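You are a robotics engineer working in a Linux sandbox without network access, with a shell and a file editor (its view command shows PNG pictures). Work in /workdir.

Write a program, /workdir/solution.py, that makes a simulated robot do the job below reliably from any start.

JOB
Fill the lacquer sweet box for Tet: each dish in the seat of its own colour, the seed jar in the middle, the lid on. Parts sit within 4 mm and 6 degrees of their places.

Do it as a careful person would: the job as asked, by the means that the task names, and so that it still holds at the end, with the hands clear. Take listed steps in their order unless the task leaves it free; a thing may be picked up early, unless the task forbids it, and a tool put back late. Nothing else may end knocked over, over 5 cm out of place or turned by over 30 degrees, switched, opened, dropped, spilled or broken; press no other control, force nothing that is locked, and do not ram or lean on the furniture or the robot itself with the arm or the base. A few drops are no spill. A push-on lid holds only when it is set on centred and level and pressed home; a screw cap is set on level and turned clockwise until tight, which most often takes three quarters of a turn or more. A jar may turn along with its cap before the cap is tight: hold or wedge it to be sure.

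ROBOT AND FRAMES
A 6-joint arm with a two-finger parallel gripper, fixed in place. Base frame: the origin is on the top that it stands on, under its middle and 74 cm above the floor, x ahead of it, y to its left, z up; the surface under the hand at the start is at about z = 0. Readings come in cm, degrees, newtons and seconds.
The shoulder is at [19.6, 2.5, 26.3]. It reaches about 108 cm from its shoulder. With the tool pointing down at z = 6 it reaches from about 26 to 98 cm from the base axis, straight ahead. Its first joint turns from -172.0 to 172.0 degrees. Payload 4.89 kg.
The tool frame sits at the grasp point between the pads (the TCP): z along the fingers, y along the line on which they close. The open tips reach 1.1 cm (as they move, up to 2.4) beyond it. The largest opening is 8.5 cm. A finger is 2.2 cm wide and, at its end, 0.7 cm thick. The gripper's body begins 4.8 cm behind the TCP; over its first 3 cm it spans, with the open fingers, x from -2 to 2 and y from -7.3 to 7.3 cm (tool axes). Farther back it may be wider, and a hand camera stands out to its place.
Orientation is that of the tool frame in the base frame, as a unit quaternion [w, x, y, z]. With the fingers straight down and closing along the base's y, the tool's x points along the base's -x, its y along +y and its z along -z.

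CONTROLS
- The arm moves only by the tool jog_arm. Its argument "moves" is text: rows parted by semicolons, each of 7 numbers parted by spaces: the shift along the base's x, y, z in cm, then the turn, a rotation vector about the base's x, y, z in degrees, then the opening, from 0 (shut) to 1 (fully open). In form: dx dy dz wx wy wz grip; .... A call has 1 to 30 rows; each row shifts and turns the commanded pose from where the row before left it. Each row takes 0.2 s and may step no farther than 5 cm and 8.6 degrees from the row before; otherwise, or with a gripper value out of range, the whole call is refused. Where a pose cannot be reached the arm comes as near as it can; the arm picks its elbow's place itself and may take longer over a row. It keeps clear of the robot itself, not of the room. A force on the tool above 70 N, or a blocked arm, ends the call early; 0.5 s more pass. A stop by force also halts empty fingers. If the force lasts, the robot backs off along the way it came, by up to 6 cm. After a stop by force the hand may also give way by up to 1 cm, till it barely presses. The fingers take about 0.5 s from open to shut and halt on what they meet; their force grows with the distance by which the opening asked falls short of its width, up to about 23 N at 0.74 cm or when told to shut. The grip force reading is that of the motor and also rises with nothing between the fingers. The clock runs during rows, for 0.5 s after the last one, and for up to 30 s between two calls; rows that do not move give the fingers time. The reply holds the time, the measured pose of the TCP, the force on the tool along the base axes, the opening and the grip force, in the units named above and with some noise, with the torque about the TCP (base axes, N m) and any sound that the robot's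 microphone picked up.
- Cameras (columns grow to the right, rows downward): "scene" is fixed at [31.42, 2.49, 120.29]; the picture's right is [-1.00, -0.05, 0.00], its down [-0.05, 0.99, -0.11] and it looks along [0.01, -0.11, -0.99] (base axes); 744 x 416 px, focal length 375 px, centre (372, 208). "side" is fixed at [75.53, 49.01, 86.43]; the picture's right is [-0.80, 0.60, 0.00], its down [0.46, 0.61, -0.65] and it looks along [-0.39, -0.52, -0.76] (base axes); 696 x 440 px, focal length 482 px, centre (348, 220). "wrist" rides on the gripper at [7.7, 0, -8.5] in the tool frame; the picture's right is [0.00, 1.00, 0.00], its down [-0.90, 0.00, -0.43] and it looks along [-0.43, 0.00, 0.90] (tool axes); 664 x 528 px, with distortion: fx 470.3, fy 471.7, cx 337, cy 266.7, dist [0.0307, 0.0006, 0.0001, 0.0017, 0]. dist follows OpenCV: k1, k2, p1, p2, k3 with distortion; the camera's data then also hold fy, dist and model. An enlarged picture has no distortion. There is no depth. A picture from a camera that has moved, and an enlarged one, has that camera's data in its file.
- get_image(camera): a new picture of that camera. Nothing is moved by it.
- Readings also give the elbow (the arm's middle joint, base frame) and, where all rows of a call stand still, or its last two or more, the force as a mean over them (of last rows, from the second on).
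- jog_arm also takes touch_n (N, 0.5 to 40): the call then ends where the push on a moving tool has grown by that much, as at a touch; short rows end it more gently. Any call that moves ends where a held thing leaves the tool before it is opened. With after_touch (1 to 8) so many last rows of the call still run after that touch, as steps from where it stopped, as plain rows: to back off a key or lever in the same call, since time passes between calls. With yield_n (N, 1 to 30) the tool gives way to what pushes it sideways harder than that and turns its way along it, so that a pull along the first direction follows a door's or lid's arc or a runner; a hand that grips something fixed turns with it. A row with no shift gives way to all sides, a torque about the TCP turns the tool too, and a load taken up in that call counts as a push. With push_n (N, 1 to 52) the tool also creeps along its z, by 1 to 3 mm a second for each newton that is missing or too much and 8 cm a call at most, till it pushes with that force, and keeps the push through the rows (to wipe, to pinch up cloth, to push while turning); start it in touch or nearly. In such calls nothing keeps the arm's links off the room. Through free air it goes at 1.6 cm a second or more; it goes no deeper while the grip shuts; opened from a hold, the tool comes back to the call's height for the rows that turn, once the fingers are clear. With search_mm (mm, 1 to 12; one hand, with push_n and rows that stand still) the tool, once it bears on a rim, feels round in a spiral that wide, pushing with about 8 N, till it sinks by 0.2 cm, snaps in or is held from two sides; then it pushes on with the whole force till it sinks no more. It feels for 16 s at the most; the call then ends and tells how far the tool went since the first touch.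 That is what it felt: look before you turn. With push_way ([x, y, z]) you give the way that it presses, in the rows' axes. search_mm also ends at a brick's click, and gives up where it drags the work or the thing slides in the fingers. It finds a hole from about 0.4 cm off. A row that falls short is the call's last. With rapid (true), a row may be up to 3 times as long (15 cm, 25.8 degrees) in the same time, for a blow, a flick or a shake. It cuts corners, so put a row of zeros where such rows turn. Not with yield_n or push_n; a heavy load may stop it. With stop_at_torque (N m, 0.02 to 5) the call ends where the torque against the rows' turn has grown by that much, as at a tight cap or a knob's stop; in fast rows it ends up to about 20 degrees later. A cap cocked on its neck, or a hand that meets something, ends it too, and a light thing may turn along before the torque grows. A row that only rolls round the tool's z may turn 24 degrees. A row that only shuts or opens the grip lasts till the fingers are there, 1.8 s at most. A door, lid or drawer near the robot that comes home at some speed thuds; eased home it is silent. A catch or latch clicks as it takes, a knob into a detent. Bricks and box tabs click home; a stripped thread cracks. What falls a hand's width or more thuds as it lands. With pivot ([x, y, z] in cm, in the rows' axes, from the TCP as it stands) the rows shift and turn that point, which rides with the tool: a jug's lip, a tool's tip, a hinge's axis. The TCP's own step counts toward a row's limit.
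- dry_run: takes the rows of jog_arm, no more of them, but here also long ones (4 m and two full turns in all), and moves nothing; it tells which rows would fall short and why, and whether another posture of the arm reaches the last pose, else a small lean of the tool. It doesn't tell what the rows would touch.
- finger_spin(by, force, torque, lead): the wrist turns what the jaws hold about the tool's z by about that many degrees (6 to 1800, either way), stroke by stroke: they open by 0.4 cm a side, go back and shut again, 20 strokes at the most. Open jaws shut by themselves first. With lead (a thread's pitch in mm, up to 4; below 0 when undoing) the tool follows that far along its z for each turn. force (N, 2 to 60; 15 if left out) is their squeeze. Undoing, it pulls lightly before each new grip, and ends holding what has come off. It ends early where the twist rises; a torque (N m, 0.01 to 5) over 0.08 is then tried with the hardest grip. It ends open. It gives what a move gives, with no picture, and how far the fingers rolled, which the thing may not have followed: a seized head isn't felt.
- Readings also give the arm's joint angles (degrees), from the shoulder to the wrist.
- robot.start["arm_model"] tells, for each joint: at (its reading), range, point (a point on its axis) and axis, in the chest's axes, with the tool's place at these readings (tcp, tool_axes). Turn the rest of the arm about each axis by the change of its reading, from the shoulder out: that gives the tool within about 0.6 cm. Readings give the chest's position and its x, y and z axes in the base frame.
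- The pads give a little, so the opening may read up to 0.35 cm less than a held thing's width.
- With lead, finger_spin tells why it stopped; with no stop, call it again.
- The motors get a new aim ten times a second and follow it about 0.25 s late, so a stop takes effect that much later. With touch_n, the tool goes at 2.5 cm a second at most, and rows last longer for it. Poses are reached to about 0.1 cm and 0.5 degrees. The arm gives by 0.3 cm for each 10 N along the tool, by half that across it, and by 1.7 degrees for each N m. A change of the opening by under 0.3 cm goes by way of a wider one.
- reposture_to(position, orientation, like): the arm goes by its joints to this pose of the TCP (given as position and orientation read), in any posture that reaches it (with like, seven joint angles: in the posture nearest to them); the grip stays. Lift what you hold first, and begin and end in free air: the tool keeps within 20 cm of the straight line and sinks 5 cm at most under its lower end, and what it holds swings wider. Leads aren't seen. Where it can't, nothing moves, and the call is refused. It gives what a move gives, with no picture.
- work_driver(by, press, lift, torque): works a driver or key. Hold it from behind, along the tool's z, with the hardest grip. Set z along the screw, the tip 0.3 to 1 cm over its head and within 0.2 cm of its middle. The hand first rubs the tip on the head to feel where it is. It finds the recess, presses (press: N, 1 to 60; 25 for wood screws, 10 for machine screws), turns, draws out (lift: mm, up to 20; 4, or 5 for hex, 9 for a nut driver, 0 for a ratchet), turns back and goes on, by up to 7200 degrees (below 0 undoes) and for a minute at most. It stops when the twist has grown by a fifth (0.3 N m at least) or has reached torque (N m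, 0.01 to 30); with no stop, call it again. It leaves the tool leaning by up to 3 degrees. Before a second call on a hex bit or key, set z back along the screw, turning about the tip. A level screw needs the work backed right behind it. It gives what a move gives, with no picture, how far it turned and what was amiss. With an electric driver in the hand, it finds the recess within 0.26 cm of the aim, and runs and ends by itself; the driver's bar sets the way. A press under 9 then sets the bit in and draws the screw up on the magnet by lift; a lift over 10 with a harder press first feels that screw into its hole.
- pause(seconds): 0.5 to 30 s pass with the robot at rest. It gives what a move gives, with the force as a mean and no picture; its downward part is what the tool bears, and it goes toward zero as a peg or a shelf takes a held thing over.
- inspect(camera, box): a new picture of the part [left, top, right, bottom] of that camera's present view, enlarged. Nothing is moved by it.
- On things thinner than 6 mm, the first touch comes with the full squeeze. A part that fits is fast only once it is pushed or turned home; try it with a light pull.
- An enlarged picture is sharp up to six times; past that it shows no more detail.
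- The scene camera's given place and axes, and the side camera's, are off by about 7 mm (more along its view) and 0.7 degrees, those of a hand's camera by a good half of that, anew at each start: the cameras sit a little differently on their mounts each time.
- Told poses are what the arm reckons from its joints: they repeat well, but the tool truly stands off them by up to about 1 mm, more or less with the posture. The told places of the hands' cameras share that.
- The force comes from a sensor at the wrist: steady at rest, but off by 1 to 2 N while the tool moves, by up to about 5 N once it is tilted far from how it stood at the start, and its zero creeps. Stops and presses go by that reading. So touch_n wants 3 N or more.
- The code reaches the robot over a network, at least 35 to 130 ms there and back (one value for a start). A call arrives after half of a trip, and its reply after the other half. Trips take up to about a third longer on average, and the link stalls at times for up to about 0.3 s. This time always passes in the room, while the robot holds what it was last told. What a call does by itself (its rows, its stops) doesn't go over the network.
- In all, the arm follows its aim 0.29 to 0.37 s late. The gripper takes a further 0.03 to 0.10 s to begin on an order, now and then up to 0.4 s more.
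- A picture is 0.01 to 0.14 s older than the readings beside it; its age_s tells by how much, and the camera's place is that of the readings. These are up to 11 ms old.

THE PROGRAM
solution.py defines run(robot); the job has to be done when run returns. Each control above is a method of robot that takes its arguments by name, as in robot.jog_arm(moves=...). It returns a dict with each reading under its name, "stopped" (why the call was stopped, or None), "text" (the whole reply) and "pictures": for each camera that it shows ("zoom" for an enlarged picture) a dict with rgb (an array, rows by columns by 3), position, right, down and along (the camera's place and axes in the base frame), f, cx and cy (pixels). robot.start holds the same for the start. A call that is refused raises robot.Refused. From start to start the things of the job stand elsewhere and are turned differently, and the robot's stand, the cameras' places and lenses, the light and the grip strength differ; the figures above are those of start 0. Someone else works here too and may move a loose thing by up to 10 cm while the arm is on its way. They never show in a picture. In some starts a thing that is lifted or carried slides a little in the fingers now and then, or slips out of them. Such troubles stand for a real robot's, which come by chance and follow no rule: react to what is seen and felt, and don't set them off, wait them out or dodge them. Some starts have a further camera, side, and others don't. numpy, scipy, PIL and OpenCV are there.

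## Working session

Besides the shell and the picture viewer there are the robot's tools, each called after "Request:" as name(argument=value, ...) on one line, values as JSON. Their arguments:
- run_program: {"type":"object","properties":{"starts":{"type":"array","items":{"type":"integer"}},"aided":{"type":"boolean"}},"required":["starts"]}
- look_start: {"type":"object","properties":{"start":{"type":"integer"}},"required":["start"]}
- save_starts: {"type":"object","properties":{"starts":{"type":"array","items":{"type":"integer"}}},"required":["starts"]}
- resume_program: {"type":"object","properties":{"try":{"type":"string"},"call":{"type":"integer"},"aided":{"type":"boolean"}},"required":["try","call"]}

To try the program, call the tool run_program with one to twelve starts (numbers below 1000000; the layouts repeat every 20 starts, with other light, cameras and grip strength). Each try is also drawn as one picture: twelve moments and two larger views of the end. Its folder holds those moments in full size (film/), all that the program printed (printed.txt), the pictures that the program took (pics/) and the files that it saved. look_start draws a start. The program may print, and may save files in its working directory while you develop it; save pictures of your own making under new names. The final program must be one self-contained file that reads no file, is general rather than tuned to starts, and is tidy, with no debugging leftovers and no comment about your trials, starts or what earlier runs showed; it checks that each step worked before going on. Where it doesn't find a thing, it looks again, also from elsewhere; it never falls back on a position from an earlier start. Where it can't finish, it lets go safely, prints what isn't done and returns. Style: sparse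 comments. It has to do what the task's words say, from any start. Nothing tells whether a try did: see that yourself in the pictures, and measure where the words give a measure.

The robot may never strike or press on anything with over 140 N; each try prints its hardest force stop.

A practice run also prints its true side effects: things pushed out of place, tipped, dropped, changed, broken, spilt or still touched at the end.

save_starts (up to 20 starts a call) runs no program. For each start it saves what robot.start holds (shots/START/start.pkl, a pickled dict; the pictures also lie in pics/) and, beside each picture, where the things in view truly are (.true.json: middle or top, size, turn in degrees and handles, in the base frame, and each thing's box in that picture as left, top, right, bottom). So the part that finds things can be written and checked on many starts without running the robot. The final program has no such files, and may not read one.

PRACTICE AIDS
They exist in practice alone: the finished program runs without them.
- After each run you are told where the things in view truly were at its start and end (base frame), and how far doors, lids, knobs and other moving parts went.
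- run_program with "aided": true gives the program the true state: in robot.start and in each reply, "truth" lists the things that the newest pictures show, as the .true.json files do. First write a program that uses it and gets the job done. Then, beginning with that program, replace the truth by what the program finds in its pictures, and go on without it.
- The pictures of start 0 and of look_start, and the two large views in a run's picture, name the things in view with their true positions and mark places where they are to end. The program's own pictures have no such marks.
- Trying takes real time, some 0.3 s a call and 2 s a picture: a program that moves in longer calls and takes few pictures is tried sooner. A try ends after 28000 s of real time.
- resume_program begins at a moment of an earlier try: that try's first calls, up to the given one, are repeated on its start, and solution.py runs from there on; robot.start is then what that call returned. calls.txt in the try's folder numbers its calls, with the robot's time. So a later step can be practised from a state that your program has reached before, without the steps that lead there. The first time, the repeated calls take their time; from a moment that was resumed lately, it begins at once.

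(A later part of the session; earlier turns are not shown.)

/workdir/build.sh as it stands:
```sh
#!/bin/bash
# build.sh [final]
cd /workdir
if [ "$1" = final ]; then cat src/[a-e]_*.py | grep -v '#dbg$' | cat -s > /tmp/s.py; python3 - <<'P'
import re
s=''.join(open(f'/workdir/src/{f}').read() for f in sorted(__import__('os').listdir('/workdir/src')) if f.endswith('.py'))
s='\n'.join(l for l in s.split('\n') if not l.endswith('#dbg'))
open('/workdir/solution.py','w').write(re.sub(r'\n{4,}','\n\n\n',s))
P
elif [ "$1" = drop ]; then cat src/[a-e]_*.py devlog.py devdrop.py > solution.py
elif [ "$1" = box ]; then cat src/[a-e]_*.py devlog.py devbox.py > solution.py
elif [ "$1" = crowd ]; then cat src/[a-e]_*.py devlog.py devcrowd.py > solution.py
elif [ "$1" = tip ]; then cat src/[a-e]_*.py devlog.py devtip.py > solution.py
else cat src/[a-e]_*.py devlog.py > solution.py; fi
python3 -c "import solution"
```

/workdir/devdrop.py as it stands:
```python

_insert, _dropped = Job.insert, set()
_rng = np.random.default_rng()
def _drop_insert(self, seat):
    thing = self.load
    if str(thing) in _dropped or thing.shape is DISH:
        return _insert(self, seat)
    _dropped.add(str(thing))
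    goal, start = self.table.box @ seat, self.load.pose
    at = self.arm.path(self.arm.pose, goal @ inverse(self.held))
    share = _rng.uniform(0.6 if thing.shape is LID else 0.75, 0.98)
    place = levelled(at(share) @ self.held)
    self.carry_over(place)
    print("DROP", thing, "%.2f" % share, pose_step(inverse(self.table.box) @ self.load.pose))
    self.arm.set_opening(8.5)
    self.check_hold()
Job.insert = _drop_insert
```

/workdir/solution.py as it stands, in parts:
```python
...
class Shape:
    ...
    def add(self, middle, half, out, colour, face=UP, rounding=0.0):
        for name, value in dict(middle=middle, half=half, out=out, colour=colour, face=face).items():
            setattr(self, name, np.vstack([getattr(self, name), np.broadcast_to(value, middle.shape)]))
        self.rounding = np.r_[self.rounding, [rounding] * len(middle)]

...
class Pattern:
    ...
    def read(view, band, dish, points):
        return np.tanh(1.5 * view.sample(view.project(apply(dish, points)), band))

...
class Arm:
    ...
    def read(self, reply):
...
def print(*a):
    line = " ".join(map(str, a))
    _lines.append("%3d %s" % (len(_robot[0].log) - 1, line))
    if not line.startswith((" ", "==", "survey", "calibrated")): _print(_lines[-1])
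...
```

```bash
cd /workdir && sed -n 260,470p src/d_table.py
```

```text
            view = view or self.look_at(self.box[:3, 3] + 3 * UP, self.arm.bearing(self.box[:3, 3]) + roll, 2, z)
            found = covered or self.follow_box(view)
            if found:
                things = [thing for thing in things if not self.sits(view, thing)]
                if not things:
                    return
            view = None
        require(found, "the box is not where it was")
        for thing in things:
            thing.seat, thing.fallen = None, True
        raise Setback("not in its seat: " + ", ".join(map(str, things)))

    def review_all(self, view=None):
        self.review([thing for thing in self.things if thing.seat is not None], view)

    # the parts

    def detect(self, view, shape, centre, half):
        """Parts of this shape that stand on the table near a place, each with the view that shows it best."""
        results = []
        lids = [lid.pose for lid in self.all(LID) if shape is not LID]
        for score, guess in search(view, shape, centre, half, BOARD / 2, 0.5, 9):
            if (any(apart(guess, other) < 12 for other in [self.box, *lids])
                    or any(apart(guess, found.pose) < 6.2 and score < best - 0.12 for best, found, _ in results)
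                    or not resembles(view, shape, guess)):
                continue
            close = self.enlarge(view, shape, guess)
            found = settle([close], shape, guess)
            if found.support > max(shape.support, (1.3 - score) * (shape is DISH)) and found.seen > 0.55:
                results.append((score, found, close))
        kept = []
        for _, found, close in sorted(results, key=lambda r: -r[0] - r[1].support):
            if all(apart(found.pose, other) > 6.2 for other, _ in kept):
                kept.append((found.pose, close))
        return kept

    def observe(self, view, shape, centre, half):
        """Bring the things near a place up to date, and return those that were seen."""
        seen = []
        for matrix, close in self.detect(view, shape, centre, half):
            near = [thing for thing in self.all(shape)
                    if thing.seat is None and thing not in seen and apart(matrix, thing.pose) < 4.5]
            thing = min(near, key=lambda other: apart(matrix, other.pose), default=Thing(shape, matrix))
            seen.append(thing)
            if not near:
                self.things.append(thing)
            if view.name == "wrist":
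                self.note(thing, matrix)
                self.note_paint(thing, close)
        return seen

    def has_room(self, thing, matrix):
        """Whether the thing could lie there without being inside the table, the box or another thing."""
        core = apply(matrix, lifted(circle(1.5, 6), thing.shape.top - DISH_HEIGHT / 2))
        inside = any((core @ planes[:, :3].T < planes[:, 3]).all(1).any() for planes in self.bodies(thing))
        return matrix[2, 3] > FLOOR * (apart(matrix, self.box) < 10) - 0.6 and not inside

    def hunt(self, thing):
        """Look from three sides for a thing that fell and may lie tilted, or on top of others."""
        shape, point = thing.shape, lifted(thing.pose[:2, 3], 5)
        views = [self.look_at(point, self.arm.bearing(point) + roll, 3, 16 + shape.top) for roll in (-110, 0, 110)]
        seats = map(dish_seat, self.empty_seats()) if shape is DISH else [MIDDLE_SEAT]
        guesses = [thing.pose, *(self.box @ seat for seat in seats)]
        guesses += [guess for view in views for base in (BOARD / 2, 2.4, 4.4)
                    for _, guess in search(view, shape, point[:2], 9, base, 0.36, 4) if resembles(view, shape, guess)]
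        if shape is JAR:
            guesses += [guess @ upright(0, 0, 0, yaw) @ ON_SIDE for view in views
                        for _, guess in search(view, TIPPED_JAR, point[:2], 18, BOARD / 2, 0.33, 6)
                        for yaw in range(0, 360, 90) if apart(guess, self.box) > 11]
        fits = [settle(views, shape, guess, self.bodies(thing), 12) for guess in guesses]
        fits = [found for found in fits if self.has_room(thing, found.pose)
                and sum(resembles(view, shape, found.pose) for view in views) > 1]
        best = max(fits, key=lambda found: found.support, default=None)
        print("      hunt", len(guesses), best and ("%.2f" % best.support, pose_step(best.pose)))  #dbg
        if best and best.support > as_seen(shape, best.pose).support:
            self.note(thing, best.pose)
            return views
        return None

    def pin_down(self, views, thing, guess):
        """The thing's exact pose from the last, closest view; the others help to tell its height."""
        shape, view, bodies = thing.shape, views[-1], self.bodies(thing)
        if self.astray(guess):
            found = settle(views, shape, guess, bodies)
            return found if found.support > 0.8 * as_seen(shape, guess).support else None
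        found = settle([view], shape, guess, bodies)
        print("      measure", thing, "%.2f %.2f" % (found.support, found.seen), pose_step(inverse(guess) @ found.pose))  #dbg
        if found.support < shape.support or apart(found.pose, guess) > 1.5:
            return None
        if tilt_of(found.pose) > 0.1:
            return settle(views, shape, found.pose, bodies)
        ray, spread = apply(found.pose, shape.level * UP) - view.eye, (0.15, 0.15, 0, 0, 0, bool(shape.period))
        drops = [self.box[2, 3] + level - found.pose[2, 3] for level in (0, BOARD)]
        fits = [fit(views, shape, shifted(found.pose, ray * drop / ray[2]), spread, bodies)
                for drop in drops if abs(drop) < 0.6]
        print("      levels", np.array(drops), ["%.2f" % f.support for f in fits])  #dbg
        if not fits:
            return found
        return fit([view], shape, max(fits, key=lambda other: other.support).pose, spread, bodies)

    def note(self, thing, matrix):
        thing.pose = matrix
        if apart(matrix, self.box) > BOX.radius + thing.shape.radius / 2 and tilt_of(matrix) < 2:
            thing.home = matrix
        self.visited.append(matrix[:2, 3])

    def note_paint(self, thing, view):
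        if thing.shape is DISH and not self.astray(thing.pose):
            thing.tint = thing.tint + likeness(dish_colours(view, thing.pose, self.bodies(thing)))

    def survey(self):
        """Look all round the box, each time from other places."""
        out, z, offset = ((5, 34, 0), (15, 27, 30), (10, 38, 15))[self.surveys % 3]
        centre, front = self.box[:2, 3], self.arm.bearing(self.box[:3, 3])
        self.surveys += 1
        for index, roll in enumerate(np.arange(150, -180, -60) - offset):
            way = heading(front + roll)
            view = self.look_at(lifted(centre + (out + 24) * way, 3), front + roll, 24, z)
            for shape in (LID, JAR, DISH):
                if shape is DISH or not self.all(shape):
                    self.observe(view, shape, centre + (out + 32) * way, 30)
            for camera in self.fixed if self.surveys > 1 and index in (1, 4) else ():
                view = self.look(camera)
                for shape in (LID, JAR, DISH):
                    if len(self.all(shape)) < NEEDED[shape]:
                        self.observe(view, shape, centre, 65)

    def revisit(self, thing):
        """Look closely at a thing, which may have been moved. Returns the views of it; none if it is gone."""
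        point = thing.pose[:3, 3] + 3 * UP
        astray = self.astray(thing.pose)
        for swing, back, z in () if astray else ((0, 9, 15.5), (30, 12, 19), (-30, 14, 22)):
            known = list(self.things)
            view = self.look_at(point, angle_of(point - self.box[:3, 3]) + swing, back, z + thing.shape.top)
            seen = self.observe(view, thing.shape, point[:2], 16)
            fresh = [other for other in seen if other not in known]
            if fresh and thing not in seen:
                heir = min(fresh, key=lambda other: apart(other.pose, thing.pose))
                self.things.remove(heir)
                self.note(thing, heir.pose)
                thing.tint = thing.tint / 2 + heir.tint
            if fresh or thing in seen:
                return [view]
        views = self.hunt(thing) if astray or thing.fallen else None
        if not views:
            self.things.remove(thing)
        return views

    def take_stock(self, shape):
        """Look round again if parts are missing, or for the stale one if there are too many."""
        while len(self.all(shape)) < NEEDED[shape] and self.surveys < 4:
            self.survey()
            print("survey", [(t.shape.name, t.pose[:3, 3].round(1).tolist()) for t in self.things])  #dbg
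        loose = [thing for thing in self.all(shape) if thing.seat is None]
        if loose and loose[-1] is not self.newest:
            self.newest = loose[-1]
            for thing in sorted(loose[:-1], key=lambda other: apart(other.pose, loose[-1].pose))[:3] + loose[-1:]:
                if len(self.all(shape)) > NEEDED[shape]:
                    self.revisit(thing)
        self.study_paints()

    def assign_paints(self):
        loose = [dish for dish in self.all(DISH) if dish.seat is None]
        free = sorted(set(range(len(PAINTS))) - {dish.paint for dish in self.seated(DISH)})
        for dish in loose:
            dish.paint = None
        scores = np.array([(dish.tint - dish.tint.max())[free] for dish in loose]).reshape(len(loose), len(free))
        for row, column, margin in pair_up(scores):
            dish = loose[row]
            dish.paint = free[column]
            dish.sure = margin > 0.4 and dish.tint[dish.paint] > 0.2 * (dish.tint.max() - 0.5)
        return [dish for dish in loose if dish.paint is not None]

    def study_paints(self):
        """Look from other sides at the dishes whose paint is in doubt."""
        while doubtful := [dish for dish in self.assign_paints() if not dish.sure and dish.studies < 4]:
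            dish = min(doubtful, key=lambda other: (other.studies, other.tint.max(), other.paint))
            swing, back = ((0, 2), (70, 6), (-70, 6), (0, 12))[dish.studies]
            dish.studies += 1
            self.scan(dish)
            point = dish.pose[:3, 3] + 3 * UP
            way = angle_of(point - self.box[:3, 3]) + swing
            tool = self.arm.gaze(point, lifted(point[:2] - back * heading(way), 17), way)
            if self.clearance(tool) > 9:
                self.travel(tool)
                self.observe(self.look(), DISH, point[:2], 4)
            print("STUDY", dish, dish.studies, dish.tint, "clear %.1f" % self.clearance(tool))  #dbg

    def bare_spots(self, thing):
        """Places round the box, the nearest first, where the table shows no edge."""
        radius, views = thing.shape.radius + 0.8, []
        front = self.arm.polar(self.box[:3, 3])[1]
        ticks = np.arange(-radius, radius + 0.1, 0.4)
        disc = grid(ticks, ticks, 0)
        inside = np.linalg.norm(disc[1:, 1:], axis=-1) < radius
        places = itertools.product((2, 6, 10, 15), range(-120, 121, 8))
        for gap, swing in sorted(places, key=lambda place: 5 * place[0] + abs(place[1])):
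            spot = self.box[:2, 3] + (BOX.radius + radius + gap) * heading(front + swing)
            if self.outside(spot) > 6 or self.arm.polar(spot)[0] < 28 or any(
                    np.linalg.norm(other.pose[:2, 3] - spot) < other.shape.radius + radius
                    for other in self.things if other is not thing):
                continue
            points = disc + lifted(spot, 0)
            showing = [view for view in views if view.sees(points[1:, 1:][inside]).all()]
            if not showing and len(views) < 7:
                views.append(self.look_at(lifted(spot, 0), front + swing, 5, 26))
                showing = views[-1:]
            if any(np.percentile(contrast(view, points)[inside], 98.5) < 1.15 for view in showing):
                yield spot
```

```bash
cd /workdir && cat src/e_job.py; cat devlog.py
```

```text
# ---------------------------------------------------------------- the job

LEANS = (-32, -25, -18, -10, 0, 10, 18, 25, 32, 39, 46)
NUDGES = ((0, 0), (0, 0.16), (0, -0.16), (0.14, 0), (-0.14, 0), (0.03, 0.32), (0.03, -0.32), (0.27, 0), (-0.27, 0))
MOST_SETBACKS, MOST_STEPS, MOST_STALLS = 8, 40, 4
POISE = WALL_TOP + 0.5


@dataclass
class Move:
    cost: float
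    start: np.ndarray
    goal: np.ndarray
    grip: np.ndarray    # the tool's pose in the part's frame
    opening: float
    key: tuple


def grip_on(shape, side, lean):
    """The pads take the part across its x axis, centred on it, and the tool leans about that axis."""
    if abs(lean) == 90:
        height, beyond = shape.top / 2, 1.2
    else:
        depth = min(shape.depth, shape.depth + 0.2 - 1.1 * np.sin(np.radians(abs(lean))))
        height, beyond = shape.top - depth / 2, depth / 2 / np.cos(np.radians(lean))
    return tool_pose(height * UP, side, (0, lean, 0)) @ pose((beyond - tip_reach(shape.width)) * UP)


def hand_points(opening):
    pad, tip = opening / 2, tip_reach(opening)
    finger = [(pad, tip), (pad + 0.75, tip), (pad, tip - 1.5), (pad + 0.9, tip - 1.5), (pad + 2, tip - 3), (7.3, -4.8)]
    points = [(x, side * y, z) for x in (-1.1, 0, 1.1) for side in (1, -1) for y, z in finger]
    return np.array(points + [(x, y, z) for x in (-5.4, 9.7) for y in (-1.7, 1.7) for z in (-8, -11.8)])


def variants(matrix, shape):
    """The poses in which the part looks the same."""
    return [matrix @ upright(0, 0, 0, yaw) for yaw in range(0, 360, shape.period or 30)]


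class Job:
    def __init__(self, robot):
        self.arm = Arm(robot)
        self.table = Table(robot, self.arm)
        self.load = self.held = None    # the thing in the hand, and its pose in the tool's frame
        self.blocked, self.troubles = [], (Setback, robot.Refused, ValueError)

    # planning

    def strain(self, tool, opening, bodies):
        """How awkward a pose of the hand is; infinite if it is out of the question."""
        wrist = wrist_of(tool)
        radius, span, roll = self.arm.polar(wrist)[0], self.arm.span(tool), abs(self.arm.roll(tool))
        if not 26.5 < radius < 94 or span < 15.5 or roll > ROLL_LIMIT or abs(tool[2, 1]) > 0.4:
            return np.inf
        points = apply(tool, hand_points(opening))
        room = min(points[:, 2].min() - BOARD,
                   *((points @ planes[:, :3].T - planes[:, 3]).max(1).min() for planes in bodies))
        outside = self.table.outside(wrist)
        away = apart(pose(wrist), self.table.box) - apart(tool, self.table.box)
        clearance = min(self.table.clearance(shifted(tool, z * UP)) for z in (0, 6))
        if room < 0.05 or min(outside, away) > 2.5 or clearance < 6.8:
            return np.inf
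        excess = [17.5 - span, radius - 85, roll - 130, 0.6 - room, 9.5 - clearance, outside + 4,
                  self.table.outside(apply(tool, (9.7, 0, -9.5)))]
        return float(np.maximum(excess, 0) @ (8, 2, 0.2, 30, 5, 4, 0.5) + 0.02 * roll)

    def moves(self, thing, start, goal):
        """Ways to take the thing from start to goal with one grip, the easiest first."""
        shape, moves = thing.shape, []
        bodies = self.table.bodies(thing) + [placed(BOX.body[0], self.table.box)]
        sides, leans = (90, -90) if shape is DISH else (90,), (90, -90) if tipped(goal) else LEANS
        for side, lean, margin in itertools.product(sides, leans, (1.3, 0.7)):
            grip, opening = grip_on(shape, side, lean), shape.width + margin
            (first, a), (second, b) = (
                min(((self.strain(end @ grip, width, bodies), end) for end in variants(place, shape)),
                    key=lambda pair: pair[0])
                for place, width in ((start, opening), (goal, shape.width + 0.8)))
            cost = first + second + 0.5 * abs(lean) + 4 * max(-18 - lean, 0) + 20 * (1.3 - margin)
            cost += 15 * thing.tried.count((side, lean))
            if cost < np.inf:
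                moves.append(Move(cost, a, b, grip, opening, (side, lean)))
        return sorted(moves, key=lambda move: move.cost)

    def reachable(self, moves):
        """The first move that the arm can make, with some room for error at its start."""
        checked = set()
        for move in moves:
            if move.key not in checked and len(checked) < 10:
                checked.add(move.key)
                start, goal = (shifted(end, -0.5 * UP) @ move.grip for end in (move.start, move.goal))
                radius, angle = self.arm.polar(wrist_of(start))
                start = shifted(start, lifted(heading(angle), 0) * (1.2 if radius > 60 else -0.4))
                if self.arm.reaches(*(shifted(end, z * UP) for end in (start, goal) for z in (6, 0, 6))):
                    return move
        return None

    def way_home(self, thing):
        table, home = self.table, thing.home
        if home is None or apart(home, table.box) < 17 or any(
                apart(home, other.pose) < 8 for other in table.things if other is not thing):
            return None
        return self.reachable(self.moves(thing, thing.pose, home))

    def detour(self, thing, goal):
        """A move to a bare spot on the table from which another grip takes the thing to its goal."""
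        z = self.table.box[2, 3]
        for spot in itertools.islice(self.table.bare_spots(thing), 8):
            print("      spot", spot)  #dbg
            if tipped(thing.pose):
                stops = [upright(*spot, z, yaw) @ ON_SIDE for yaw in range(0, 360, 30)]
            else:
                stops = [upright(*spot, z, yaw) for yaw in range(0, thing.shape.period or 1, 30)]
            routes = [(self.moves(thing, thing.pose, stop), self.moves(thing, stop, goal)) for stop in stops]
            for first, second in sorted(filter(all, routes), key=lambda r: r[0][0].cost + r[1][0].cost)[:2]:
                move = self.reachable(second) and self.reachable(first)
                if move:
                    return move
        return None

    # handling

    def check_hold(self):
        if abs(self.arm.opening - self.load.shape.width) > 0.5:
            thing, self.load = self.load, None
            thing.pose, thing.fallen = at_height(levelled(self.arm.pose @ self.held), BOARD / 2), True
            raise Setback(f"the {thing} slipped from the fingers")

    def carry(self, *places, **options):
        """Move the load through these poses of its own; False if the arm was stopped."""
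        done = self.arm.go(*(place @ inverse(self.held) for place in places), **options)
        self.check_hold()
        self.load.pose = self.arm.pose @ self.held
        return done

    def carry_over(self, goal, rise=0):
        start = self.arm.pose @ self.held
        z = self.table.cruise(self.arm.pose, goal @ inverse(self.held), self.load)
        z += rise + self.load.shape.radius * np.sin(np.radians(tilt_of(start)))
        z = max(z, start[2, 3] + 1.5 * (start[2, 3] < 6))
        z += self.table.headroom(*(at_height(end, z) @ inverse(self.held) for end in (start, goal)))
        require(self.carry(at_height(start, z), speed=0.35) and self.carry(at_height(goal, z), speed=0.7),
                f"the {self.load} could not be carried to its place")

    def check_load(self):
        """Look at how the load sits in the fingers; it may have slid."""
        view, thing = self.table.look(), self.load
        shape, guess, fixed = thing.shape, view.hand @ self.held, (0.04, 0.04, 0.04, 0, 0, 0)
        least = 0.75 * shape.support
        if shape is LID:
            found = fit([view], shape, guess, (0.15, 0.4, 0.6, 4, 1, 3))
        else:
            found = fit([view], shape, guess, fixed)
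            least = max(least, found.support + 0.3 * shape.support)
            if least < 0.8 and shape is DISH:
                found = fit([view], shape, thing.pattern.follow(view, guess), fixed)
            elif least < 0.8:
                found = fit([view], shape, guess, (0.1, 0.1, 0.6, 0, 0, 0))
        print("      held %.2f %.2f" % (found.support, least), pose_step(inverse(guess) @ found.pose), self.arm.opening)  #dbg
        if found.support > least:
            self.held = inverse(view.hand) @ found.pose
        thing.pose = view.hand @ self.held
        return view

    def feel_top(self, thing, grip):
        """Touch the thing from above with the fingertips; how much higher it stands than believed."""
        arm, opening = self.arm, 4.5 if thing.shape is DISH else 3.0
        top = apply(thing.pose, thing.shape.top * UP)[2]

        def gap(tool):
            return apply(tool, [(x, 0, tip_reach(opening)) for x in (-1.1, 1.1)])[:, 2].min() - top
        touch = shifted(thing.pose @ grip, -gap(thing.pose @ grip) * UP)
        require(arm.go(shifted(touch, 1.6 * UP), touch_n=6, opening=opening), f"the way to the {thing} is blocked")
        arm.go(shifted(touch, -1.3 * UP), touch_n=3.5, speed=0.05)
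        met, height = arm.stopped, gap(arm.pose) - arm.offset[2]
        print("      felt", thing, "%.2f" % height, bool(met), "lean %.0f" % tilt_of(arm.pose @ pose(axes=FINGERS_DOWN)), self.versus(thing, thing.pose), arm.force)  #dbg
        arm.go(shifted(touch, 2 * UP), speed=0.3)
        require(met, f"the {thing} is not where it was")
        return height

    def approach(self, thing, move, views):
        """Bring the open hand over the thing and measure it from there."""
        arm, table = self.arm, self.table
        tool = move.start @ move.grip
        hover = at_height(move.start, max(table.cruise(tool, tool, thing), move.start[2, 3] + 4)) @ move.grip
        inward = lifted(unit((table.box - hover)[:2, 3]), 0) * (apart(hover, table.box) > 14)
        table.travel(arm.within(shifted(hover, 6 * inward), 29), move.opening)
        if not arm.go(hover, touch_n=6):
            thing.tried.append(move.key)
            arm.go(shifted(arm.aim, 4 * inward), speed=0.3)
            raise Setback(f"the way to the {thing} is blocked")
        view = table.look()
        found = table.pin_down([*views, view], thing, move.start)
        require(found, f"the {thing} is not where it was")
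        print("      near", self.versus(thing, found.pose))  #dbg
        table.note(thing, found.pose)
        paint = thing.paint
        table.note_paint(thing, view)
        table.assign_paints()
        require(thing.paint == paint, "a dish has another colour than it seemed to have")
        if thing.shape is not LID and tilt_of(thing.pose) < 5:
            height = self.feel_top(thing, move.grip)
            if abs(height) > 0.35:
                ray = apply(thing.pose, thing.shape.top * UP) - view.eye
                table.note(thing, shifted(thing.pose, ray * height / ray[2]))
                print("      corrected", self.versus(thing, thing.pose))  #dbg

    def pick(self, thing, move):
        arm, table, shape = self.arm, self.table, thing.shape
        tool = thing.pose @ move.grip
        thing.tried.append(move.key)
        above = shifted(tool, (shape.depth + (3.5 if tipped(thing.pose) else 1)) * UP)
        require(arm.go(above, speed=0.3, opening=move.opening), f"the way to the {thing} is blocked")
        still = fit([table.look()], shape, thing.pose, (0.1, 0.1, 0.1, 0, 0, 0), table.bodies(thing))
        print("      still %.2f %.2f" % (still.support, still.seen))  #dbg
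        require(still.support > 0.65 * shape.support, f"the {thing} is not where it was")
        require(arm.go(tool, touch_n=5, speed=0.08), f"the fingers did not get down to the {thing}")
        arm.set_opening(0)
        if abs(arm.opening - shape.width) > 0.4:
            arm.set_opening(move.opening)
            raise Setback(f"the fingers did not close on the {thing}")
        view = table.look()
        aside = apply(inverse(view.hand) @ thing.pose, (shape.top - shape.depth / 2) * UP)[1]
        thing.pose = shifted(thing.pose, -aside * view.hand[:3, 1])
        found = fit([view], shape, thing.pose, (0.12, 0.12, 0, 0, 0, 0.5 * bool(shape.period)))
        print("      closed %.2f" % found.support, pose_step(inverse(thing.pose) @ found.pose), aside)  #dbg
        thing.pose = thing.pose @ step_pose(0.6 * pose_step(inverse(thing.pose) @ found.pose))
        if shape is DISH:
            thing.pattern = Pattern(view, thing.pose)
        thing.fallen = False
        self.load, self.held = thing, inverse(view.hand) @ thing.pose

    def lower(self, goal):
        """Let the load down until it bears; True if it does so at the goal's height."""
        self.carry(shifted(goal, -0.7 * UP), touch_n=4, speed=0.04)
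        print("      down", pose_step(inverse(goal) @ self.load.pose), self.arm.force)  #dbg
        return bool(self.arm.stopped) and self.load.pose[2, 3] - goal[2, 3] < 0.4

    def release(self):
        thing, self.load = self.load, None
        self.arm.set_opening(thing.shape.width + 0.8)
        self.arm.go(shifted(self.arm.aim, 5 * UP), speed=0.3)

    def set_down(self, goal):
        self.carry_over(goal)
        self.carry(shifted(goal, 1.8 * UP), touch_n=5)
        if not self.arm.stopped:
            self.lower(shifted(goal, -BOARD * UP))
        require(self.arm.stopped and self.load.pose[2, 3] < goal[2, 3] + BOARD + 0.22,
                f"the {self.load} would not stand well there")
        self.release()

    def sight(self):
        """Look at the load and the box below it, which a lid hides; False if the box is not seen."""
        view = self.check_load()
        return self.load.shape is LID or self.table.follow_box(view)

    def sink(self, spot):
        """Carry the load over its spot in the box and down between its neighbours; False if it snags."""
        table, rise = self.table, 0
        for _ in range(4):
            self.carry_over(table.box @ spot, rise)
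            if not self.sight():
                rise = 5
            elif apart(self.load.pose, table.box @ spot) < 1.2:
                break
        else:
            raise Setback("the box is not where it was")
        goal = table.box @ spot
        over = at_height(goal, table.cruise(goal, goal, self.load))
        self.carry(over, speed=0.4)
        if self.carry(at_height(goal, POISE), touch_n=4, speed=0.08):
            return True
        self.carry(at_height(self.load.pose, over[2, 3]), speed=0.3)
        return False

    def insert(self, seat):
        thing, table, poised, snags = self.load, self.table, False, 0
        for nudge in NUDGES:
            spot = seat @ pose((*nudge, 0))
            if not poised and not self.sink(spot):
                snags += 1
                require(snags < 5, f"something is in the way of the {thing}")
                continue
            self.sight()
            goal = table.box @ spot
            poised = apart(self.load.pose, goal) < 1.2
            if poised:
                self.carry(at_height(goal, POISE), speed=0.3)
                if self.lower(goal):
                    break
                self.carry(at_height(self.load.pose, POISE), speed=0.2)
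        else:
            raise Setback(f"the {thing} does not go into its place")
        if thing.shape is LID:
            self.carry(shifted(self.load.pose, -0.5 * UP), touch_n=8, speed=0.02)
            print("      press", pose_step(inverse(goal) @ self.load.pose), self.arm.force)  #dbg
        self.release()
        thing.pose = table.box @ seat
        if thing.shape is not LID:
            require(abs(self.feel_top(thing, inverse(self.held))) < 0.3, f"the {thing} is not down in its seat")
        self.arm.go(shifted(self.arm.aim, (6 if thing.shape is LID else 1.5) * UP))
        thing.seat = seat
        table.review([thing], table.look())

    def draw_box_back(self):
        """Pull a box that was moved out of reach back to its place, by the wall of an empty seat."""
        arm, table = self.arm, self.table
        way, bodies = lifted((table.box_home - table.box)[:2, 3], 0), table.bodies()
        grips = [upright(0, 0, 0, angle) @ tool_pose((9.35, 0, WALL_TOP - 0.45), side, (0, lean, 0))
                 @ pose((0.45 - tip_reach(0.7)) * UP)
                 for angle in table.empty_seats() for side in (90, -90) for lean in (0, -12, 12, -25, 25)]

        def cost(grip):
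            tool = table.box @ grip
            return self.strain(tool, 2.5, bodies) - min(arm.span(tool), 21) - 0.3 * tool[:3, 3] @ unit(way)
        grip, before = min(grips, key=cost), table.box
        require(cost(grip) < np.inf, "the box is out of reach")
        table.travel(shifted(table.box @ grip, 6 * UP), 2.5)
        require(table.follow_box(table.look()) and apart(table.box, before) < 1, "the box is not where it was")
        tool = table.box @ grip
        require(arm.go(tool, touch_n=5, speed=0.1) and arm.pose[2, 3] < tool[2, 3] + 0.3,
                "the fingers did not get down to the box's wall")
        arm.set_opening(0)
        if 0.2 < arm.opening < 1.2:
            arm.go(shifted(tool, way), touch_n=35, speed=0.1)
            table.set_box(shifted(table.box, lifted((arm.pose - tool)[:2, 3], 0)))
        arm.set_opening(2.5)
        arm.go(shifted(arm.aim, 6 * UP), speed=0.3)
        table.review_all()

    def move_aside(self, thing):
        views = self.table.revisit(thing)
        move = views and self.detour(thing, self.table.box @ MIDDLE_SEAT)
        require(move, f"the {thing} could not be moved aside")
        self.approach(thing, move, views)
        self.pick(thing, move)
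        self.set_down(move.goal)

    def make_way(self, dish):
        """Move the jar or lid that crowds a dish, or the box that keeps it from its seat; False if neither does."""
        table = self.table
        crowding = [other for other in table.things
                    if other.shape is not DISH and apart(other.pose, dish.pose) < other.shape.radius + 6]
        if crowding and not self.moves(dish, dish.pose, dish.pose):
            self.move_aside(crowding[0])
        elif apart(table.box, table.box_home) > 1.5:
            self.draw_box_back()
        else:
            return False
        return True

    # the order of work

    def seat_of(self, thing):
        return dish_seat(self.table.seats[thing.paint]) if thing.shape is DISH else MIDDLE_SEAT

    def stage(self):
        return next((shape for shape, count in NEEDED.items() if len(self.table.seated(shape)) < count), None)

    def choose(self, shape):
        """The next thing to put in: of the dishes of sure paint, the one whose seat is nearest to the robot."""
        table = self.table
        things = table.assign_paints() if shape is DISH else table.all(shape)
        return min((thing for thing in things if thing.setbacks < MOST_SETBACKS and thing not in self.blocked),
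                   key=lambda thing: (not thing.sure, self.arm.polar((table.box @ self.seat_of(thing))[:3, 3])[0]),
                   default=None)

    def put_in(self, thing):
        table, shape = self.table, thing.shape
        if shape is JAR:
            table.review_all()
        table.scan(thing)
        views = table.revisit(thing)
        print("==", thing, thing.tint.round(2), thing.sure, self.versus(thing, thing.pose))  #dbg
        if not views or thing is not self.choose(shape):
            return
        goal = table.box @ self.seat_of(thing)
        move = direct = self.reachable(self.moves(thing, thing.pose, goal))
        seat_in_reach = direct or self.reachable(self.moves(thing, goal, goal))
        if seat_in_reach and shape is not LID and (table.astray(thing.pose) or tilt_of(thing.pose) >= 5):
            # What lies in the box or aslant cannot be measured well, so it goes back on the table first.
            move = self.way_home(thing) or self.detour(thing, goal) or direct
        elif seat_in_reach:
            move = direct or self.detour(thing, goal)
        if not move:
            thing.stalls += 1
            if shape is not DISH or thing.stalls > MOST_STALLS or not self.make_way(thing):
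                self.blocked.append(thing)
            return
        print("   move", move is direct, move.key, "cost %.0f" % move.cost, move.opening, "clear %.1f" % table.clearance(move.start @ move.grip))  #dbg
        seat = inverse(table.box) @ move.goal
        if shape is LID and not table.covered():
            table.travel(at_height(move.goal, 9) @ move.grip)
            table.review_all(table.look())
        self.approach(thing, move, views)
        self.pick(thing, move)
        if move is direct:
            self.insert(seat)
        else:
            self.set_down(move.goal)
            thing.tried.clear()
        self.blocked.clear()

    def let_go(self):
        """Put the load back where it stood, or else down where it is, and raise the hand."""
        try:
            if self.load and self.load.home is not None and not tipped(self.load.pose):
                self.set_down(turned_like(self.load.home, self.load.pose, self.load.shape.period))
        except Setback as why:
            print(why)
        if self.load:
            self.arm.go(shifted(self.arm.aim, -(self.arm.pose @ self.held)[2, 3] * UP), touch_n=4, speed=0.06)
            self.release()
        if self.arm.aim[2, 3] < 10.5:
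            self.arm.go(at_height(self.arm.aim, 10.5), speed=0.4)

    def work(self):
        table, troubled = self.table, False
        table.find_box()
        for _ in range(MOST_STEPS):
            shape, thing = self.stage(), None
            if shape is None:
                return
            try:
                if troubled and not table.covered():
                    troubled = False
                    table.review_all()
                table.take_stock(shape)
                thing = self.choose(shape)
                if thing is None:
                    return
                self.put_in(thing)
            except self.troubles as why:
                print(why)
                if thing:
                    thing.setbacks += 1
                troubled = True
                self.let_go()

    def finish(self):
        table = self.table
        self.let_go()
        if table.box is not None:
            above = lifted(table.box[:2, 3], 24)
            table.travel(self.arm.within(tool_pose(above, self.arm.bearing(above)), 33))

    def undone(self):
        seated = {dish.paint for dish in self.table.seated(DISH)}
        return ([f"{name} dish" for paint, name in enumerate(PAINTS) if paint not in seated]
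                + [shape.name for shape in (JAR, LID) if not self.table.seated(shape)])

    def versus(self, thing, matrix):  #dbg
        truth = [t for t in getattr(self.arm.robot, "truth", {}).values() if thing.shape.name in t["name"]]  #dbg
        if not truth: return "", np.zeros(4)  #dbg
        t = min(truth, key=lambda t: np.hypot(*(t["centre"][:2] - matrix[:2, 3])))  #dbg
        return t["name"][:4], np.r_[apply(matrix, thing.shape.top / 2 * UP) - t["centre"], wrap(yaw_of(matrix) + 90 - t["yaw"], thing.shape.period or 1e-9)]  #dbg


def run(robot):
    job = Job(robot)
    for part in (job.work, job.finish):
        try:
            part()
        except job.troubles as why:
            print(why)
    undone = job.undone()
    print("Not in place: " + ", ".join(undone) if undone else "The box is filled and closed.")

class Logged:
    def __init__(self, robot):
        self._r, self.start, self.Refused, self.log = robot, robot.start, robot.Refused, [("start", {}, robot.start)]
        self.t0 = __import__("time").time()
        self.truth = {t["name"]: t for t in robot.start.get("truth", [])}
    def __getattr__(self, name):
        def call(**kw):
            if len(self.log) > 600 or __import__("time").time() - self.t0 > 2600: raise RuntimeError("practice cap")
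            r = getattr(self._r, name)(**kw)
            self.log.append((name, kw, r))
            self.truth.update({t["name"]: t for t in r.get("truth", [])})
            if name == "jog_arm":
                extra = [l for l in r["text"].split("\n") if l.split(":")[0] not in ("time","position","orientation","force","torque","opening","gripper_force","joint angles","elbow","chest position","chest axes","mean force","joints allow a turn about the tool's z of")]
                extra = [e for e in extra if "changed by as much" not in e]
                if extra: print("   [%d] t=%s" % (len(self.log)-1, r["time"]), r["position"], r["force"], r["opening"], " | ".join(e[:34] if "changed by as much" in e else e[:150] for e in extra))
            return r
        return call

_run, _print, _lines, _robot = run, print, [], []
def print(*a):
    line = " ".join(map(str, a))
    _lines.append("%3d %s" % (len(_robot[0].log) - 1, line))
    if not line.startswith((" ", "==", "survey", "calibrated")): _print(_lines[-1])
def run(robot):
    import pickle, time
    np.set_printoptions(precision=2, suppress=True, linewidth=200, legacy="1.25")
    logged = Logged(robot); _robot[:] = [logged]
    t0 = time.time()
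    try:
        _run(logged)
    finally:
        _print("real %.0f s cpu %.0f s" % (time.time() - t0, time.process_time()))
        open("trace.txt", "w").write("\n".join(_lines) + "\n")
        pickle.dump(logged.log, open("log.pkl", "wb"))
```

Request:
run_program(starts=[411,402,413,14])

```text
start 411: the program ran to its end; ended at 616 s after 332 calls; force stops 0; side effects: none; picture: runs/037_start411/film.png
truly, at the start (base frame, cm): lacquer sweet box middle [36.2, -7.5, 1.6], turned 3.0 degrees; blue sweet dish middle [25.5, -53.4, 2.6], turned 139.0 degrees; red sweet dish middle [37.7, -43.1, 2.6], turned -96.0 degrees; white sweet dish middle [50.1, -46.9, 1.8], turned 75.0 degrees; green sweet dish middle [52.0, -33.4, 1.8], turned -86.0 degrees; pink sweet dish middle [20.5, -32.5, 2.6], turned -158.0 degrees; yellow sweet dish middle [30.4, -31.8, 2.6], turned -96.0 degrees; seed jar middle [50.5, 18.2, 2.8], turned -170.0 degrees; lacquer lid middle [31.6, 26.3, 5.4], turned 87.0 degrees; bamboo board middle [28.8, -42.1, 0.6], turned 84.0 degrees
truly, at the end (base frame, cm): lacquer sweet box middle [36.2, -7.5, 1.6], turned 3.0 degrees; blue sweet dish middle [35.8, -1.2, 3.4], turned -177.0 degrees; red sweet dish middle [36.5, -13.7, 3.4], turned 4.0 degrees; white sweet dish middle [31.0, -10.9, 3.4], turned -57.0 degrees; green sweet dish middle [41.4, -4.1, 3.4], turned 124.0 degrees; pink sweet dish middle [30.7, -4.6, 3.4], turned -117.0 degrees; yellow sweet dish middle [41.8, -10.3, 3.4], turned 63.0 degrees; seed jar middle [36.1, -7.5, 4.4], turned 72.0 degrees; lacquer lid middle [36.2, -7.5, 6.2], turned -117.0 degrees; bamboo board middle [30.2, 22.8, 0.6], turned 87.0 degrees; bamboo board middle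 [28.8, -42.1, 0.6], turned 84.0 degrees
truly, parts that move: racket key slides from 0 (shut) to 2 (open) mm: -0 at the start, -0 to -0 on the way, -0 at the end
 52 STUDY white dish 1 [0. 0. 0. 0. 0. 0.] clear 24.7
 54 STUDY green dish 1 [0.   0.   0.46 0.   0.   0.  ] clear 32.2
332 The box is filled and closed.
real 816 s cpu 36 s

start 402: the program ran to its end; ended at 700 s after 357 calls; force stops 0; side effects: none; picture: runs/037_start402/film.png
truly, at the start (base frame, cm): lacquer sweet box middle [35.4, -7.9, 1.6], turned 11.0 degrees; blue sweet dish middle [34.0, -50.9, 2.6], turned 94.0 degrees; red sweet dish middle [46.4, -35.9, 1.8], turned 82.0 degrees; white sweet dish middle [32.4, -29.9, 2.6], turned 94.0 degrees; green sweet dish middle [24.1, -53.0, 2.6], turned 152.0 degrees; pink sweet dish middle [24.7, -41.0, 2.6], turned 94.0 degrees; yellow sweet dish middle [18.5, -31.1, 2.6], turned 169.0 degrees; seed jar middle [47.7, 12.3, 2.8], turned -162.0 degrees; lacquer lid middle [27.2, 27.0, 5.4], turned 90.0 degrees; racket charging dock middle [2.0, -64.0, 30.1], turned -180.0 degrees; bamboo board middle [24.2, -41.0, 0.6], turned 94.0 degrees; mosquito racket middle [2.0, -64.0, 50.9], turned 180.0 degrees
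truly, at the end (base frame, cm): lacquer sweet box middle [35.4, -7.9, 1.6], turned 11.0 degrees; blue sweet dish middle [34.1, -1.7, 3.4], turned -169.0 degrees; red sweet dish middle [36.6, -14.1, 3.4], turned 11.0 degrees; white sweet dish middle [30.7, -12.0, 3.4], turned -49.0 degrees; green sweet dish middle [40.3, -3.9, 3.4], turned 131.0 degrees; pink sweet dish middle [29.5, -5.8, 3.4], turned -109.0 degrees; yellow sweet dish middle [41.3, -10.1, 3.4], turned 71.0 degrees; seed jar middle [35.4, -7.9, 4.4], turned 28.0 degrees; lacquer lid middle [35.3, -7.9, 6.2], turned -109.0 degrees; bamboo board middle [26.0, 23.5, 0.6], turned 90.0 degrees; bamboo board middle [24.2, -41.0, 0.6], turned 94.0 degrees
357 The box is filled and closed.
real 897 s cpu 49 s

start 413: the program ran to its end; ended at 591 s after 326 calls; force stops 0; side effects: none; picture: runs/037_start413/film.png
truly, at the start (base frame, cm): lacquer sweet box middle [39.8, -7.5, 1.6], turned 90.0 degrees; blue sweet dish middle [40.0, -50.0, 2.6], turned 90.0 degrees; red sweet dish middle [40.0, -39.5, 2.6], turned -90.0 degrees; white sweet dish middle [57.1, -18.0, 1.8], turned -8.0 degrees; green sweet dish middle [52.0, -44.3, 1.8], turned 48.0 degrees; pink sweet dish middle [25.3, -48.0, 2.6], turned -150.0 degrees; yellow sweet dish middle [25.8, -28.2, 2.6], turned 79.0 degrees; seed jar middle [56.5, 1.4, 2.8], turned -150.0 degrees; lacquer lid middle [32.7, 27.4, 5.4], turned 89.0 degrees; racket charging dock middle [7.0, -64.0, 30.1], turned -180.0 degrees; bamboo board middle [31.0, -39.5, 0.6], turned 90.0 degrees
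truly, at the end (base frame, cm): lacquer sweet box middle [39.8, -7.5, 1.6], turned 90.0 degrees; blue sweet dish middle [33.5, -7.5, 3.4], turned -90.0 degrees; red sweet dish middle [46.1, -7.4, 3.4], turned 90.0 degrees; white sweet dish middle [42.9, -12.9, 3.4], turned 31.0 degrees; green sweet dish middle [36.7, -2.0, 3.4], turned -150.0 degrees; pink sweet dish middle [36.7, -12.9, 3.4], turned -29.0 degrees; yellow sweet dish middle [42.8, -2.0, 3.4], turned 150.0 degrees; seed jar middle [39.9, -7.6, 4.4], turned -149.0 degrees; lacquer lid middle [39.9, -7.5, 6.2], turned -30.0 degrees; bamboo board middle [31.5, 23.9, 0.6], turned 89.0 degrees; bamboo board middle [31.0, -39.5, 0.6], turned 90.0 degrees
truly, parts that move: racket key slides from 0 (shut) to 2 (open) mm: -0 at the start, -0 to -0 on the way, -0 at the end
326 The box is filled and closed.
real 801 s cpu 33 s

start 14: the program ran to its end; ended at 571 s after 328 calls; force stops 0; side effects: none; picture: runs/037_start14/film.png
truly, at the start (base frame, cm): lacquer sweet box middle [32.6, -47.1, 1.6], turned 90.0 degrees; blue sweet dish middle [40.0, -94.3, 2.6], turned 106.0 degrees; red sweet dish middle [30.8, -82.6, 2.6], turned -180.0 degrees; white sweet dish middle [57.1, -57.7, 1.8], turned -159.0 degrees; green sweet dish middle [29.6, -91.8, 2.6], turned -92.0 degrees; pink sweet dish middle [19.8, -86.8, 2.6], turned 100.0 degrees; yellow sweet dish middle [22.5, -74.4, 2.6], turned 172.0 degrees; seed jar middle [49.0, -40.1, 2.8], turned 144.0 degrees; lacquer lid middle [35.1, -12.3, 5.4], turned -84.0 degrees
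truly, at the end (base frame, cm): lacquer sweet box middle [32.6, -47.1, 1.6], turned 90.0 degrees; blue sweet dish middle [26.4, -47.0, 3.4], turned -90.0 degrees; red sweet dish middle [38.9, -47.0, 3.4], turned 90.0 degrees; white sweet dish middle [35.7, -52.5, 3.4], turned 30.0 degrees; green sweet dish middle [29.5, -41.6, 3.4], turned -150.0 degrees; pink sweet dish middle [29.5, -52.5, 3.4], turned -30.0 degrees; yellow sweet dish middle [35.7, -41.7, 3.4], turned 150.0 degrees; seed jar middle [32.6, -47.0, 4.4], turned 144.0 degrees; lacquer lid middle [32.6, -47.0, 6.2], turned 150.0 degrees; bamboo board middle [28.6, -16.4, 0.6], turned 91.0 degrees; bamboo board middle [29.4, -81.3, 0.6], turned 88.0 degrees
truly, parts that move: racket key slides from 0 (shut) to 2 (open) mm: -0 at the start, -0 to -0 on the way, -0 at the end
328 The box is filled and closed.
real 789 s cpu 33 s
```

```bash
cd /workdir && for r in runs/037_*; do echo $r; ls $r | tr '\n' ' '; echo; grep -E "seats|==|STUDY|calibrated" $r/trace.txt | cut -c1-150; done
```

```text
runs/037_start14
calls.txt film film.png log.pkl pics printed.txt solution.py trace.txt 
 15 calibrated 5 [ 32.58 -46.92  -0.03   0.     0.    -0.53] [-0.18 -0.2  -0.17 -0.07 -0.34  0.06] 0.36
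 15    seats [  0  60 120 180 240 300] 0.49
 56 == green dish [0.   0.   1.65 0.   0.   0.  ] True ('', array([0., 0., 0., 0.]))
 86 == blue dish [0.   0.   0.   3.68 0.   0.  ] True ('', array([0., 0., 0., 0.]))
112 == blue dish [0.   0.   0.   4.89 0.   0.  ] True ('', array([0., 0., 0., 0.]))
142 == yellow dish [0.   1.92 0.1  0.   0.   0.  ] True ('', array([0., 0., 0., 0.]))
171 == red dish [4.93 0.   0.   0.   1.22 0.  ] True ('', array([0., 0., 0., 0.]))
200 == pink dish [0.35 0.   0.   0.01 4.56 0.  ] True ('', array([0., 0., 0., 0.]))
230 == white dish [0.   0.   0.01 0.07 0.   0.  ] True ('', array([0., 0., 0., 0.]))
262 == jar [0. 0. 0. 0. 0. 0.] True ('', array([0., 0., 0., 0.]))
302 == lid [0. 0. 0. 0. 0. 0.] True ('', array([0., 0., 0., 0.]))
runs/037_start402
calls.txt film film.png log.pkl pics printed.txt solution.py trace.txt 
 14 calibrated 5 [35.42 -7.79 -0.01  0.    0.   40.41] [ 0.04 -0.28 -0.05 -0.36 -0.59  0.33] 0.5
 14    seats [240 300   0  60 120 180] 0.89
 51 == pink dish [1.43 0.   0.   0.   1.71 0.  ] True ('', array([0., 0., 0., 0.]))
 82 == white dish [0.01 0.21 0.   0.   0.   0.  ] True ('', array([0., 0., 0., 0.]))
122 == blue dish [0.05 0.   0.   2.99 0.02 0.  ] True ('', array([0., 0., 0., 0.]))
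147 == blue dish [0.15 0.   0.   4.05 0.06 0.  ] True ('', array([0., 0., 0., 0.]))
177 == red dish [1.76 0.   0.   0.   0.29 0.  ] True ('', array([0., 0., 0., 0.]))
206 == green dish [0.   0.23 3.28 0.   0.   0.  ] True ('', array([0., 0., 0., 0.]))
237 == yellow dish [0.01 3.75 0.09 0.   0.   0.  ] True ('', array([0., 0., 0., 0.]))
269 == jar [0. 0. 0. 0. 0. 0.] True ('', array([0., 0., 0., 0.]))
329 == lid [0. 0. 0. 0. 0. 0.] True ('', array([0., 0., 0., 0.]))
runs/037_start411
calls.txt film film.png log.pkl pics printed.txt solution.py trace.txt 
 14 calibrated 5 [36.27 -7.27 -0.1   0.    0.   32.89] [ 0.15  0.05  0.49 -0.06 -0.02  0.27] 0.38
 14    seats [240 300   0  60 120 180] 0.79
 52 STUDY white dish 1 [0. 0. 0. 0. 0. 0.] clear 24.7
 54 STUDY green dish 1 [0.   0.   0.46 0.   0.   0.  ] clear 32.2
 56 == pink dish [0.7  0.   0.   0.   1.35 0.  ] True ('', array([0., 0., 0., 0.]))
101 == white dish [0. 0. 0. 0. 0. 0.] True ('', array([0., 0., 0., 0.]))
140 == blue dish [0.   0.   0.   2.71 0.   0.  ] True ('', array([0., 0., 0., 0.]))
172 == red dish [3.29 0.   0.   0.   0.72 0.  ] True ('', array([0., 0., 0., 0.]))
201 == green dish [0.  0.  0.7 0.  0.  0. ] True ('', array([0., 0., 0., 0.]))
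231 == yellow dish [0.01 3.93 0.12 0.   0.   0.  ] True ('', array([0., 0., 0., 0.]))
263 == jar [0. 0. 0. 0. 0. 0.] True ('', array([0., 0., 0., 0.]))
303 == lid [0. 0. 0. 0. 0. 0.] True ('', array([0., 0., 0., 0.]))
runs/037_start413
calls.txt film film.png log.pkl pics printed.txt solution.py trace.txt 
 15 calibrated 5 [39.9  -7.61 -0.03  0.    0.    0.14] [ 0.1  -0.15  0.06  0.2   0.15  0.14] 0.4
 15    seats [  0  60 120 180 240 300] 0.82
 52 == blue dish [0.04 0.   0.   1.35 0.41 0.  ] True ('', array([0., 0., 0., 0.]))
 82 == green dish [0.   0.08 1.71 0.   0.   0.  ] True ('', array([0., 0., 0., 0.]))
126 == pink dish [1.76 0.   0.   0.   1.37 0.  ] True ('', array([0., 0., 0., 0.]))
171 == yellow dish [0.   1.85 0.05 0.   0.   0.  ] True ('', array([0., 0., 0., 0.]))
200 == white dish [0.43 0.06 0.   0.   0.   0.  ] True ('', array([0., 0., 0., 0.]))
229 == red dish [3.58 0.   0.   0.   0.3  0.  ] True ('', array([0., 0., 0., 0.]))
261 == jar [0. 0. 0. 0. 0. 0.] True ('', array([0., 0., 0., 0.]))
301 == lid [0. 0. 0. 0. 0. 0.] True ('', array([0., 0., 0., 0.]))
```

View /workdir/runs/037_start411/film.png

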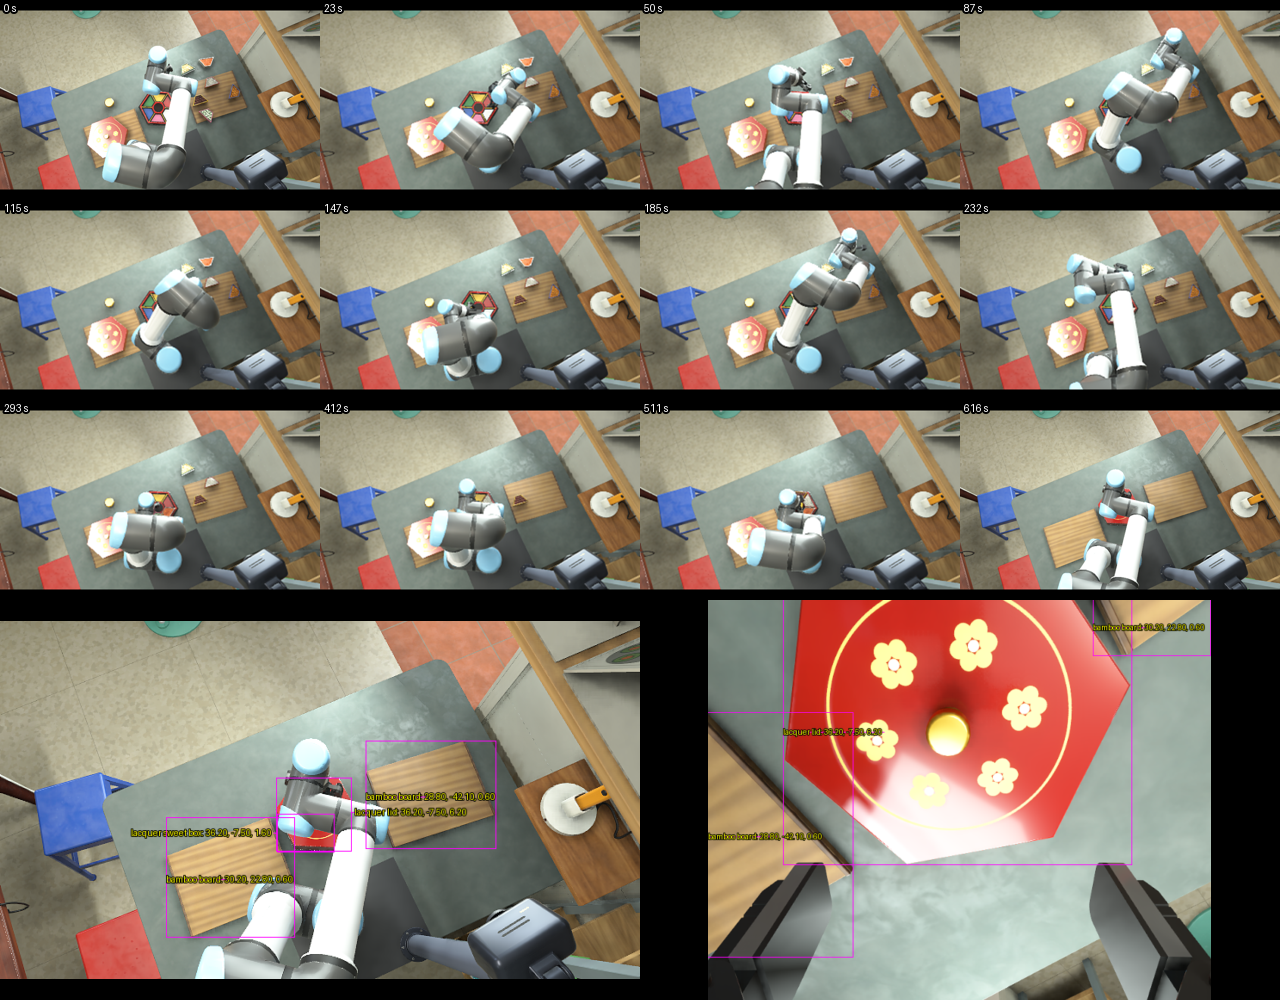

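```bash
cd /workdir && rm -rf src_037 && cp -r src src_037 && ./build.sh final && wc -l solution.py && awk 'length>120' solution.py; grep -n "dbg\|truth\|open(\|pickle\|versus" solution.py; grep -n "print(" solution.py; python3 -m pyflakes solution.py 2>&1 | head; python3 - <<'P'
import ast,re
s=open('/workdir/solution.py').read()
t=ast.parse(s)
names=set()
for n in ast.walk(t):
    if isinstance(n,(ast.FunctionDef,ast.ClassDef)): names.add(n.name)
    if isinstance(n,ast.Name) and isinstance(n.ctx,ast.Store): names.add(n.id)
    if isinstance(n,ast.Attribute) and isinstance(n.ctx,ast.Store): names.add(n.attr)
for k in sorted(names):
    if len(re.findall(r'\b'+k+r'\b',s))<2: print('unused',k)
P
grep -n "#" solution.py; cp solution.py final_037.py
```

```text
1735 solution.py
1684:            print(why)
1708:                print(why)
1733:            print(why)
1735:    print("Not in place: " + ", ".join(undone) if undone else "The box is filled and closed.")
python3.13: No module named pyflakes
unused __str__
11:# ---------------------------------------------------------------- poses
108:# ---------------------------------------------------------------- the parts
281:# ---------------------------------------------------------------- pictures
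419:        # A highlight on a rounded rim has the true contour just outside it.
450:    support: float = 0.0    # share of the visible edge pieces that lie on an edge in the picture
451:    seen: float = 0.0       # share of the pieces that are in view
611:# ---------------------------------------------------------------- colours
614:# Each colour's direction in the plane of log(red / green) and log(blue / green), and its spread.
661:# ---------------------------------------------------------------- the arm
829:# ---------------------------------------------------------------- what stands where
847:    home: np.ndarray = None     # where it last stood level on the table
848:    seat: np.ndarray = None     # its pose in the box, once it sits there
850:    sure: bool = True           # whether its paint is beyond doubt
984:    # the box
1094:    # the parts
1285:# ---------------------------------------------------------------- the job
1298:    grip: np.ndarray    # the tool's pose in the part's frame
1329:        self.load = self.held = None    # the thing in the hand, and its pose in the tool's frame
1332:    # planning
1404:    # handling
1628:    # the order of work
1656:            # What lies in the box or aslant cannot be measured well, so it goes back on the table first.
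```

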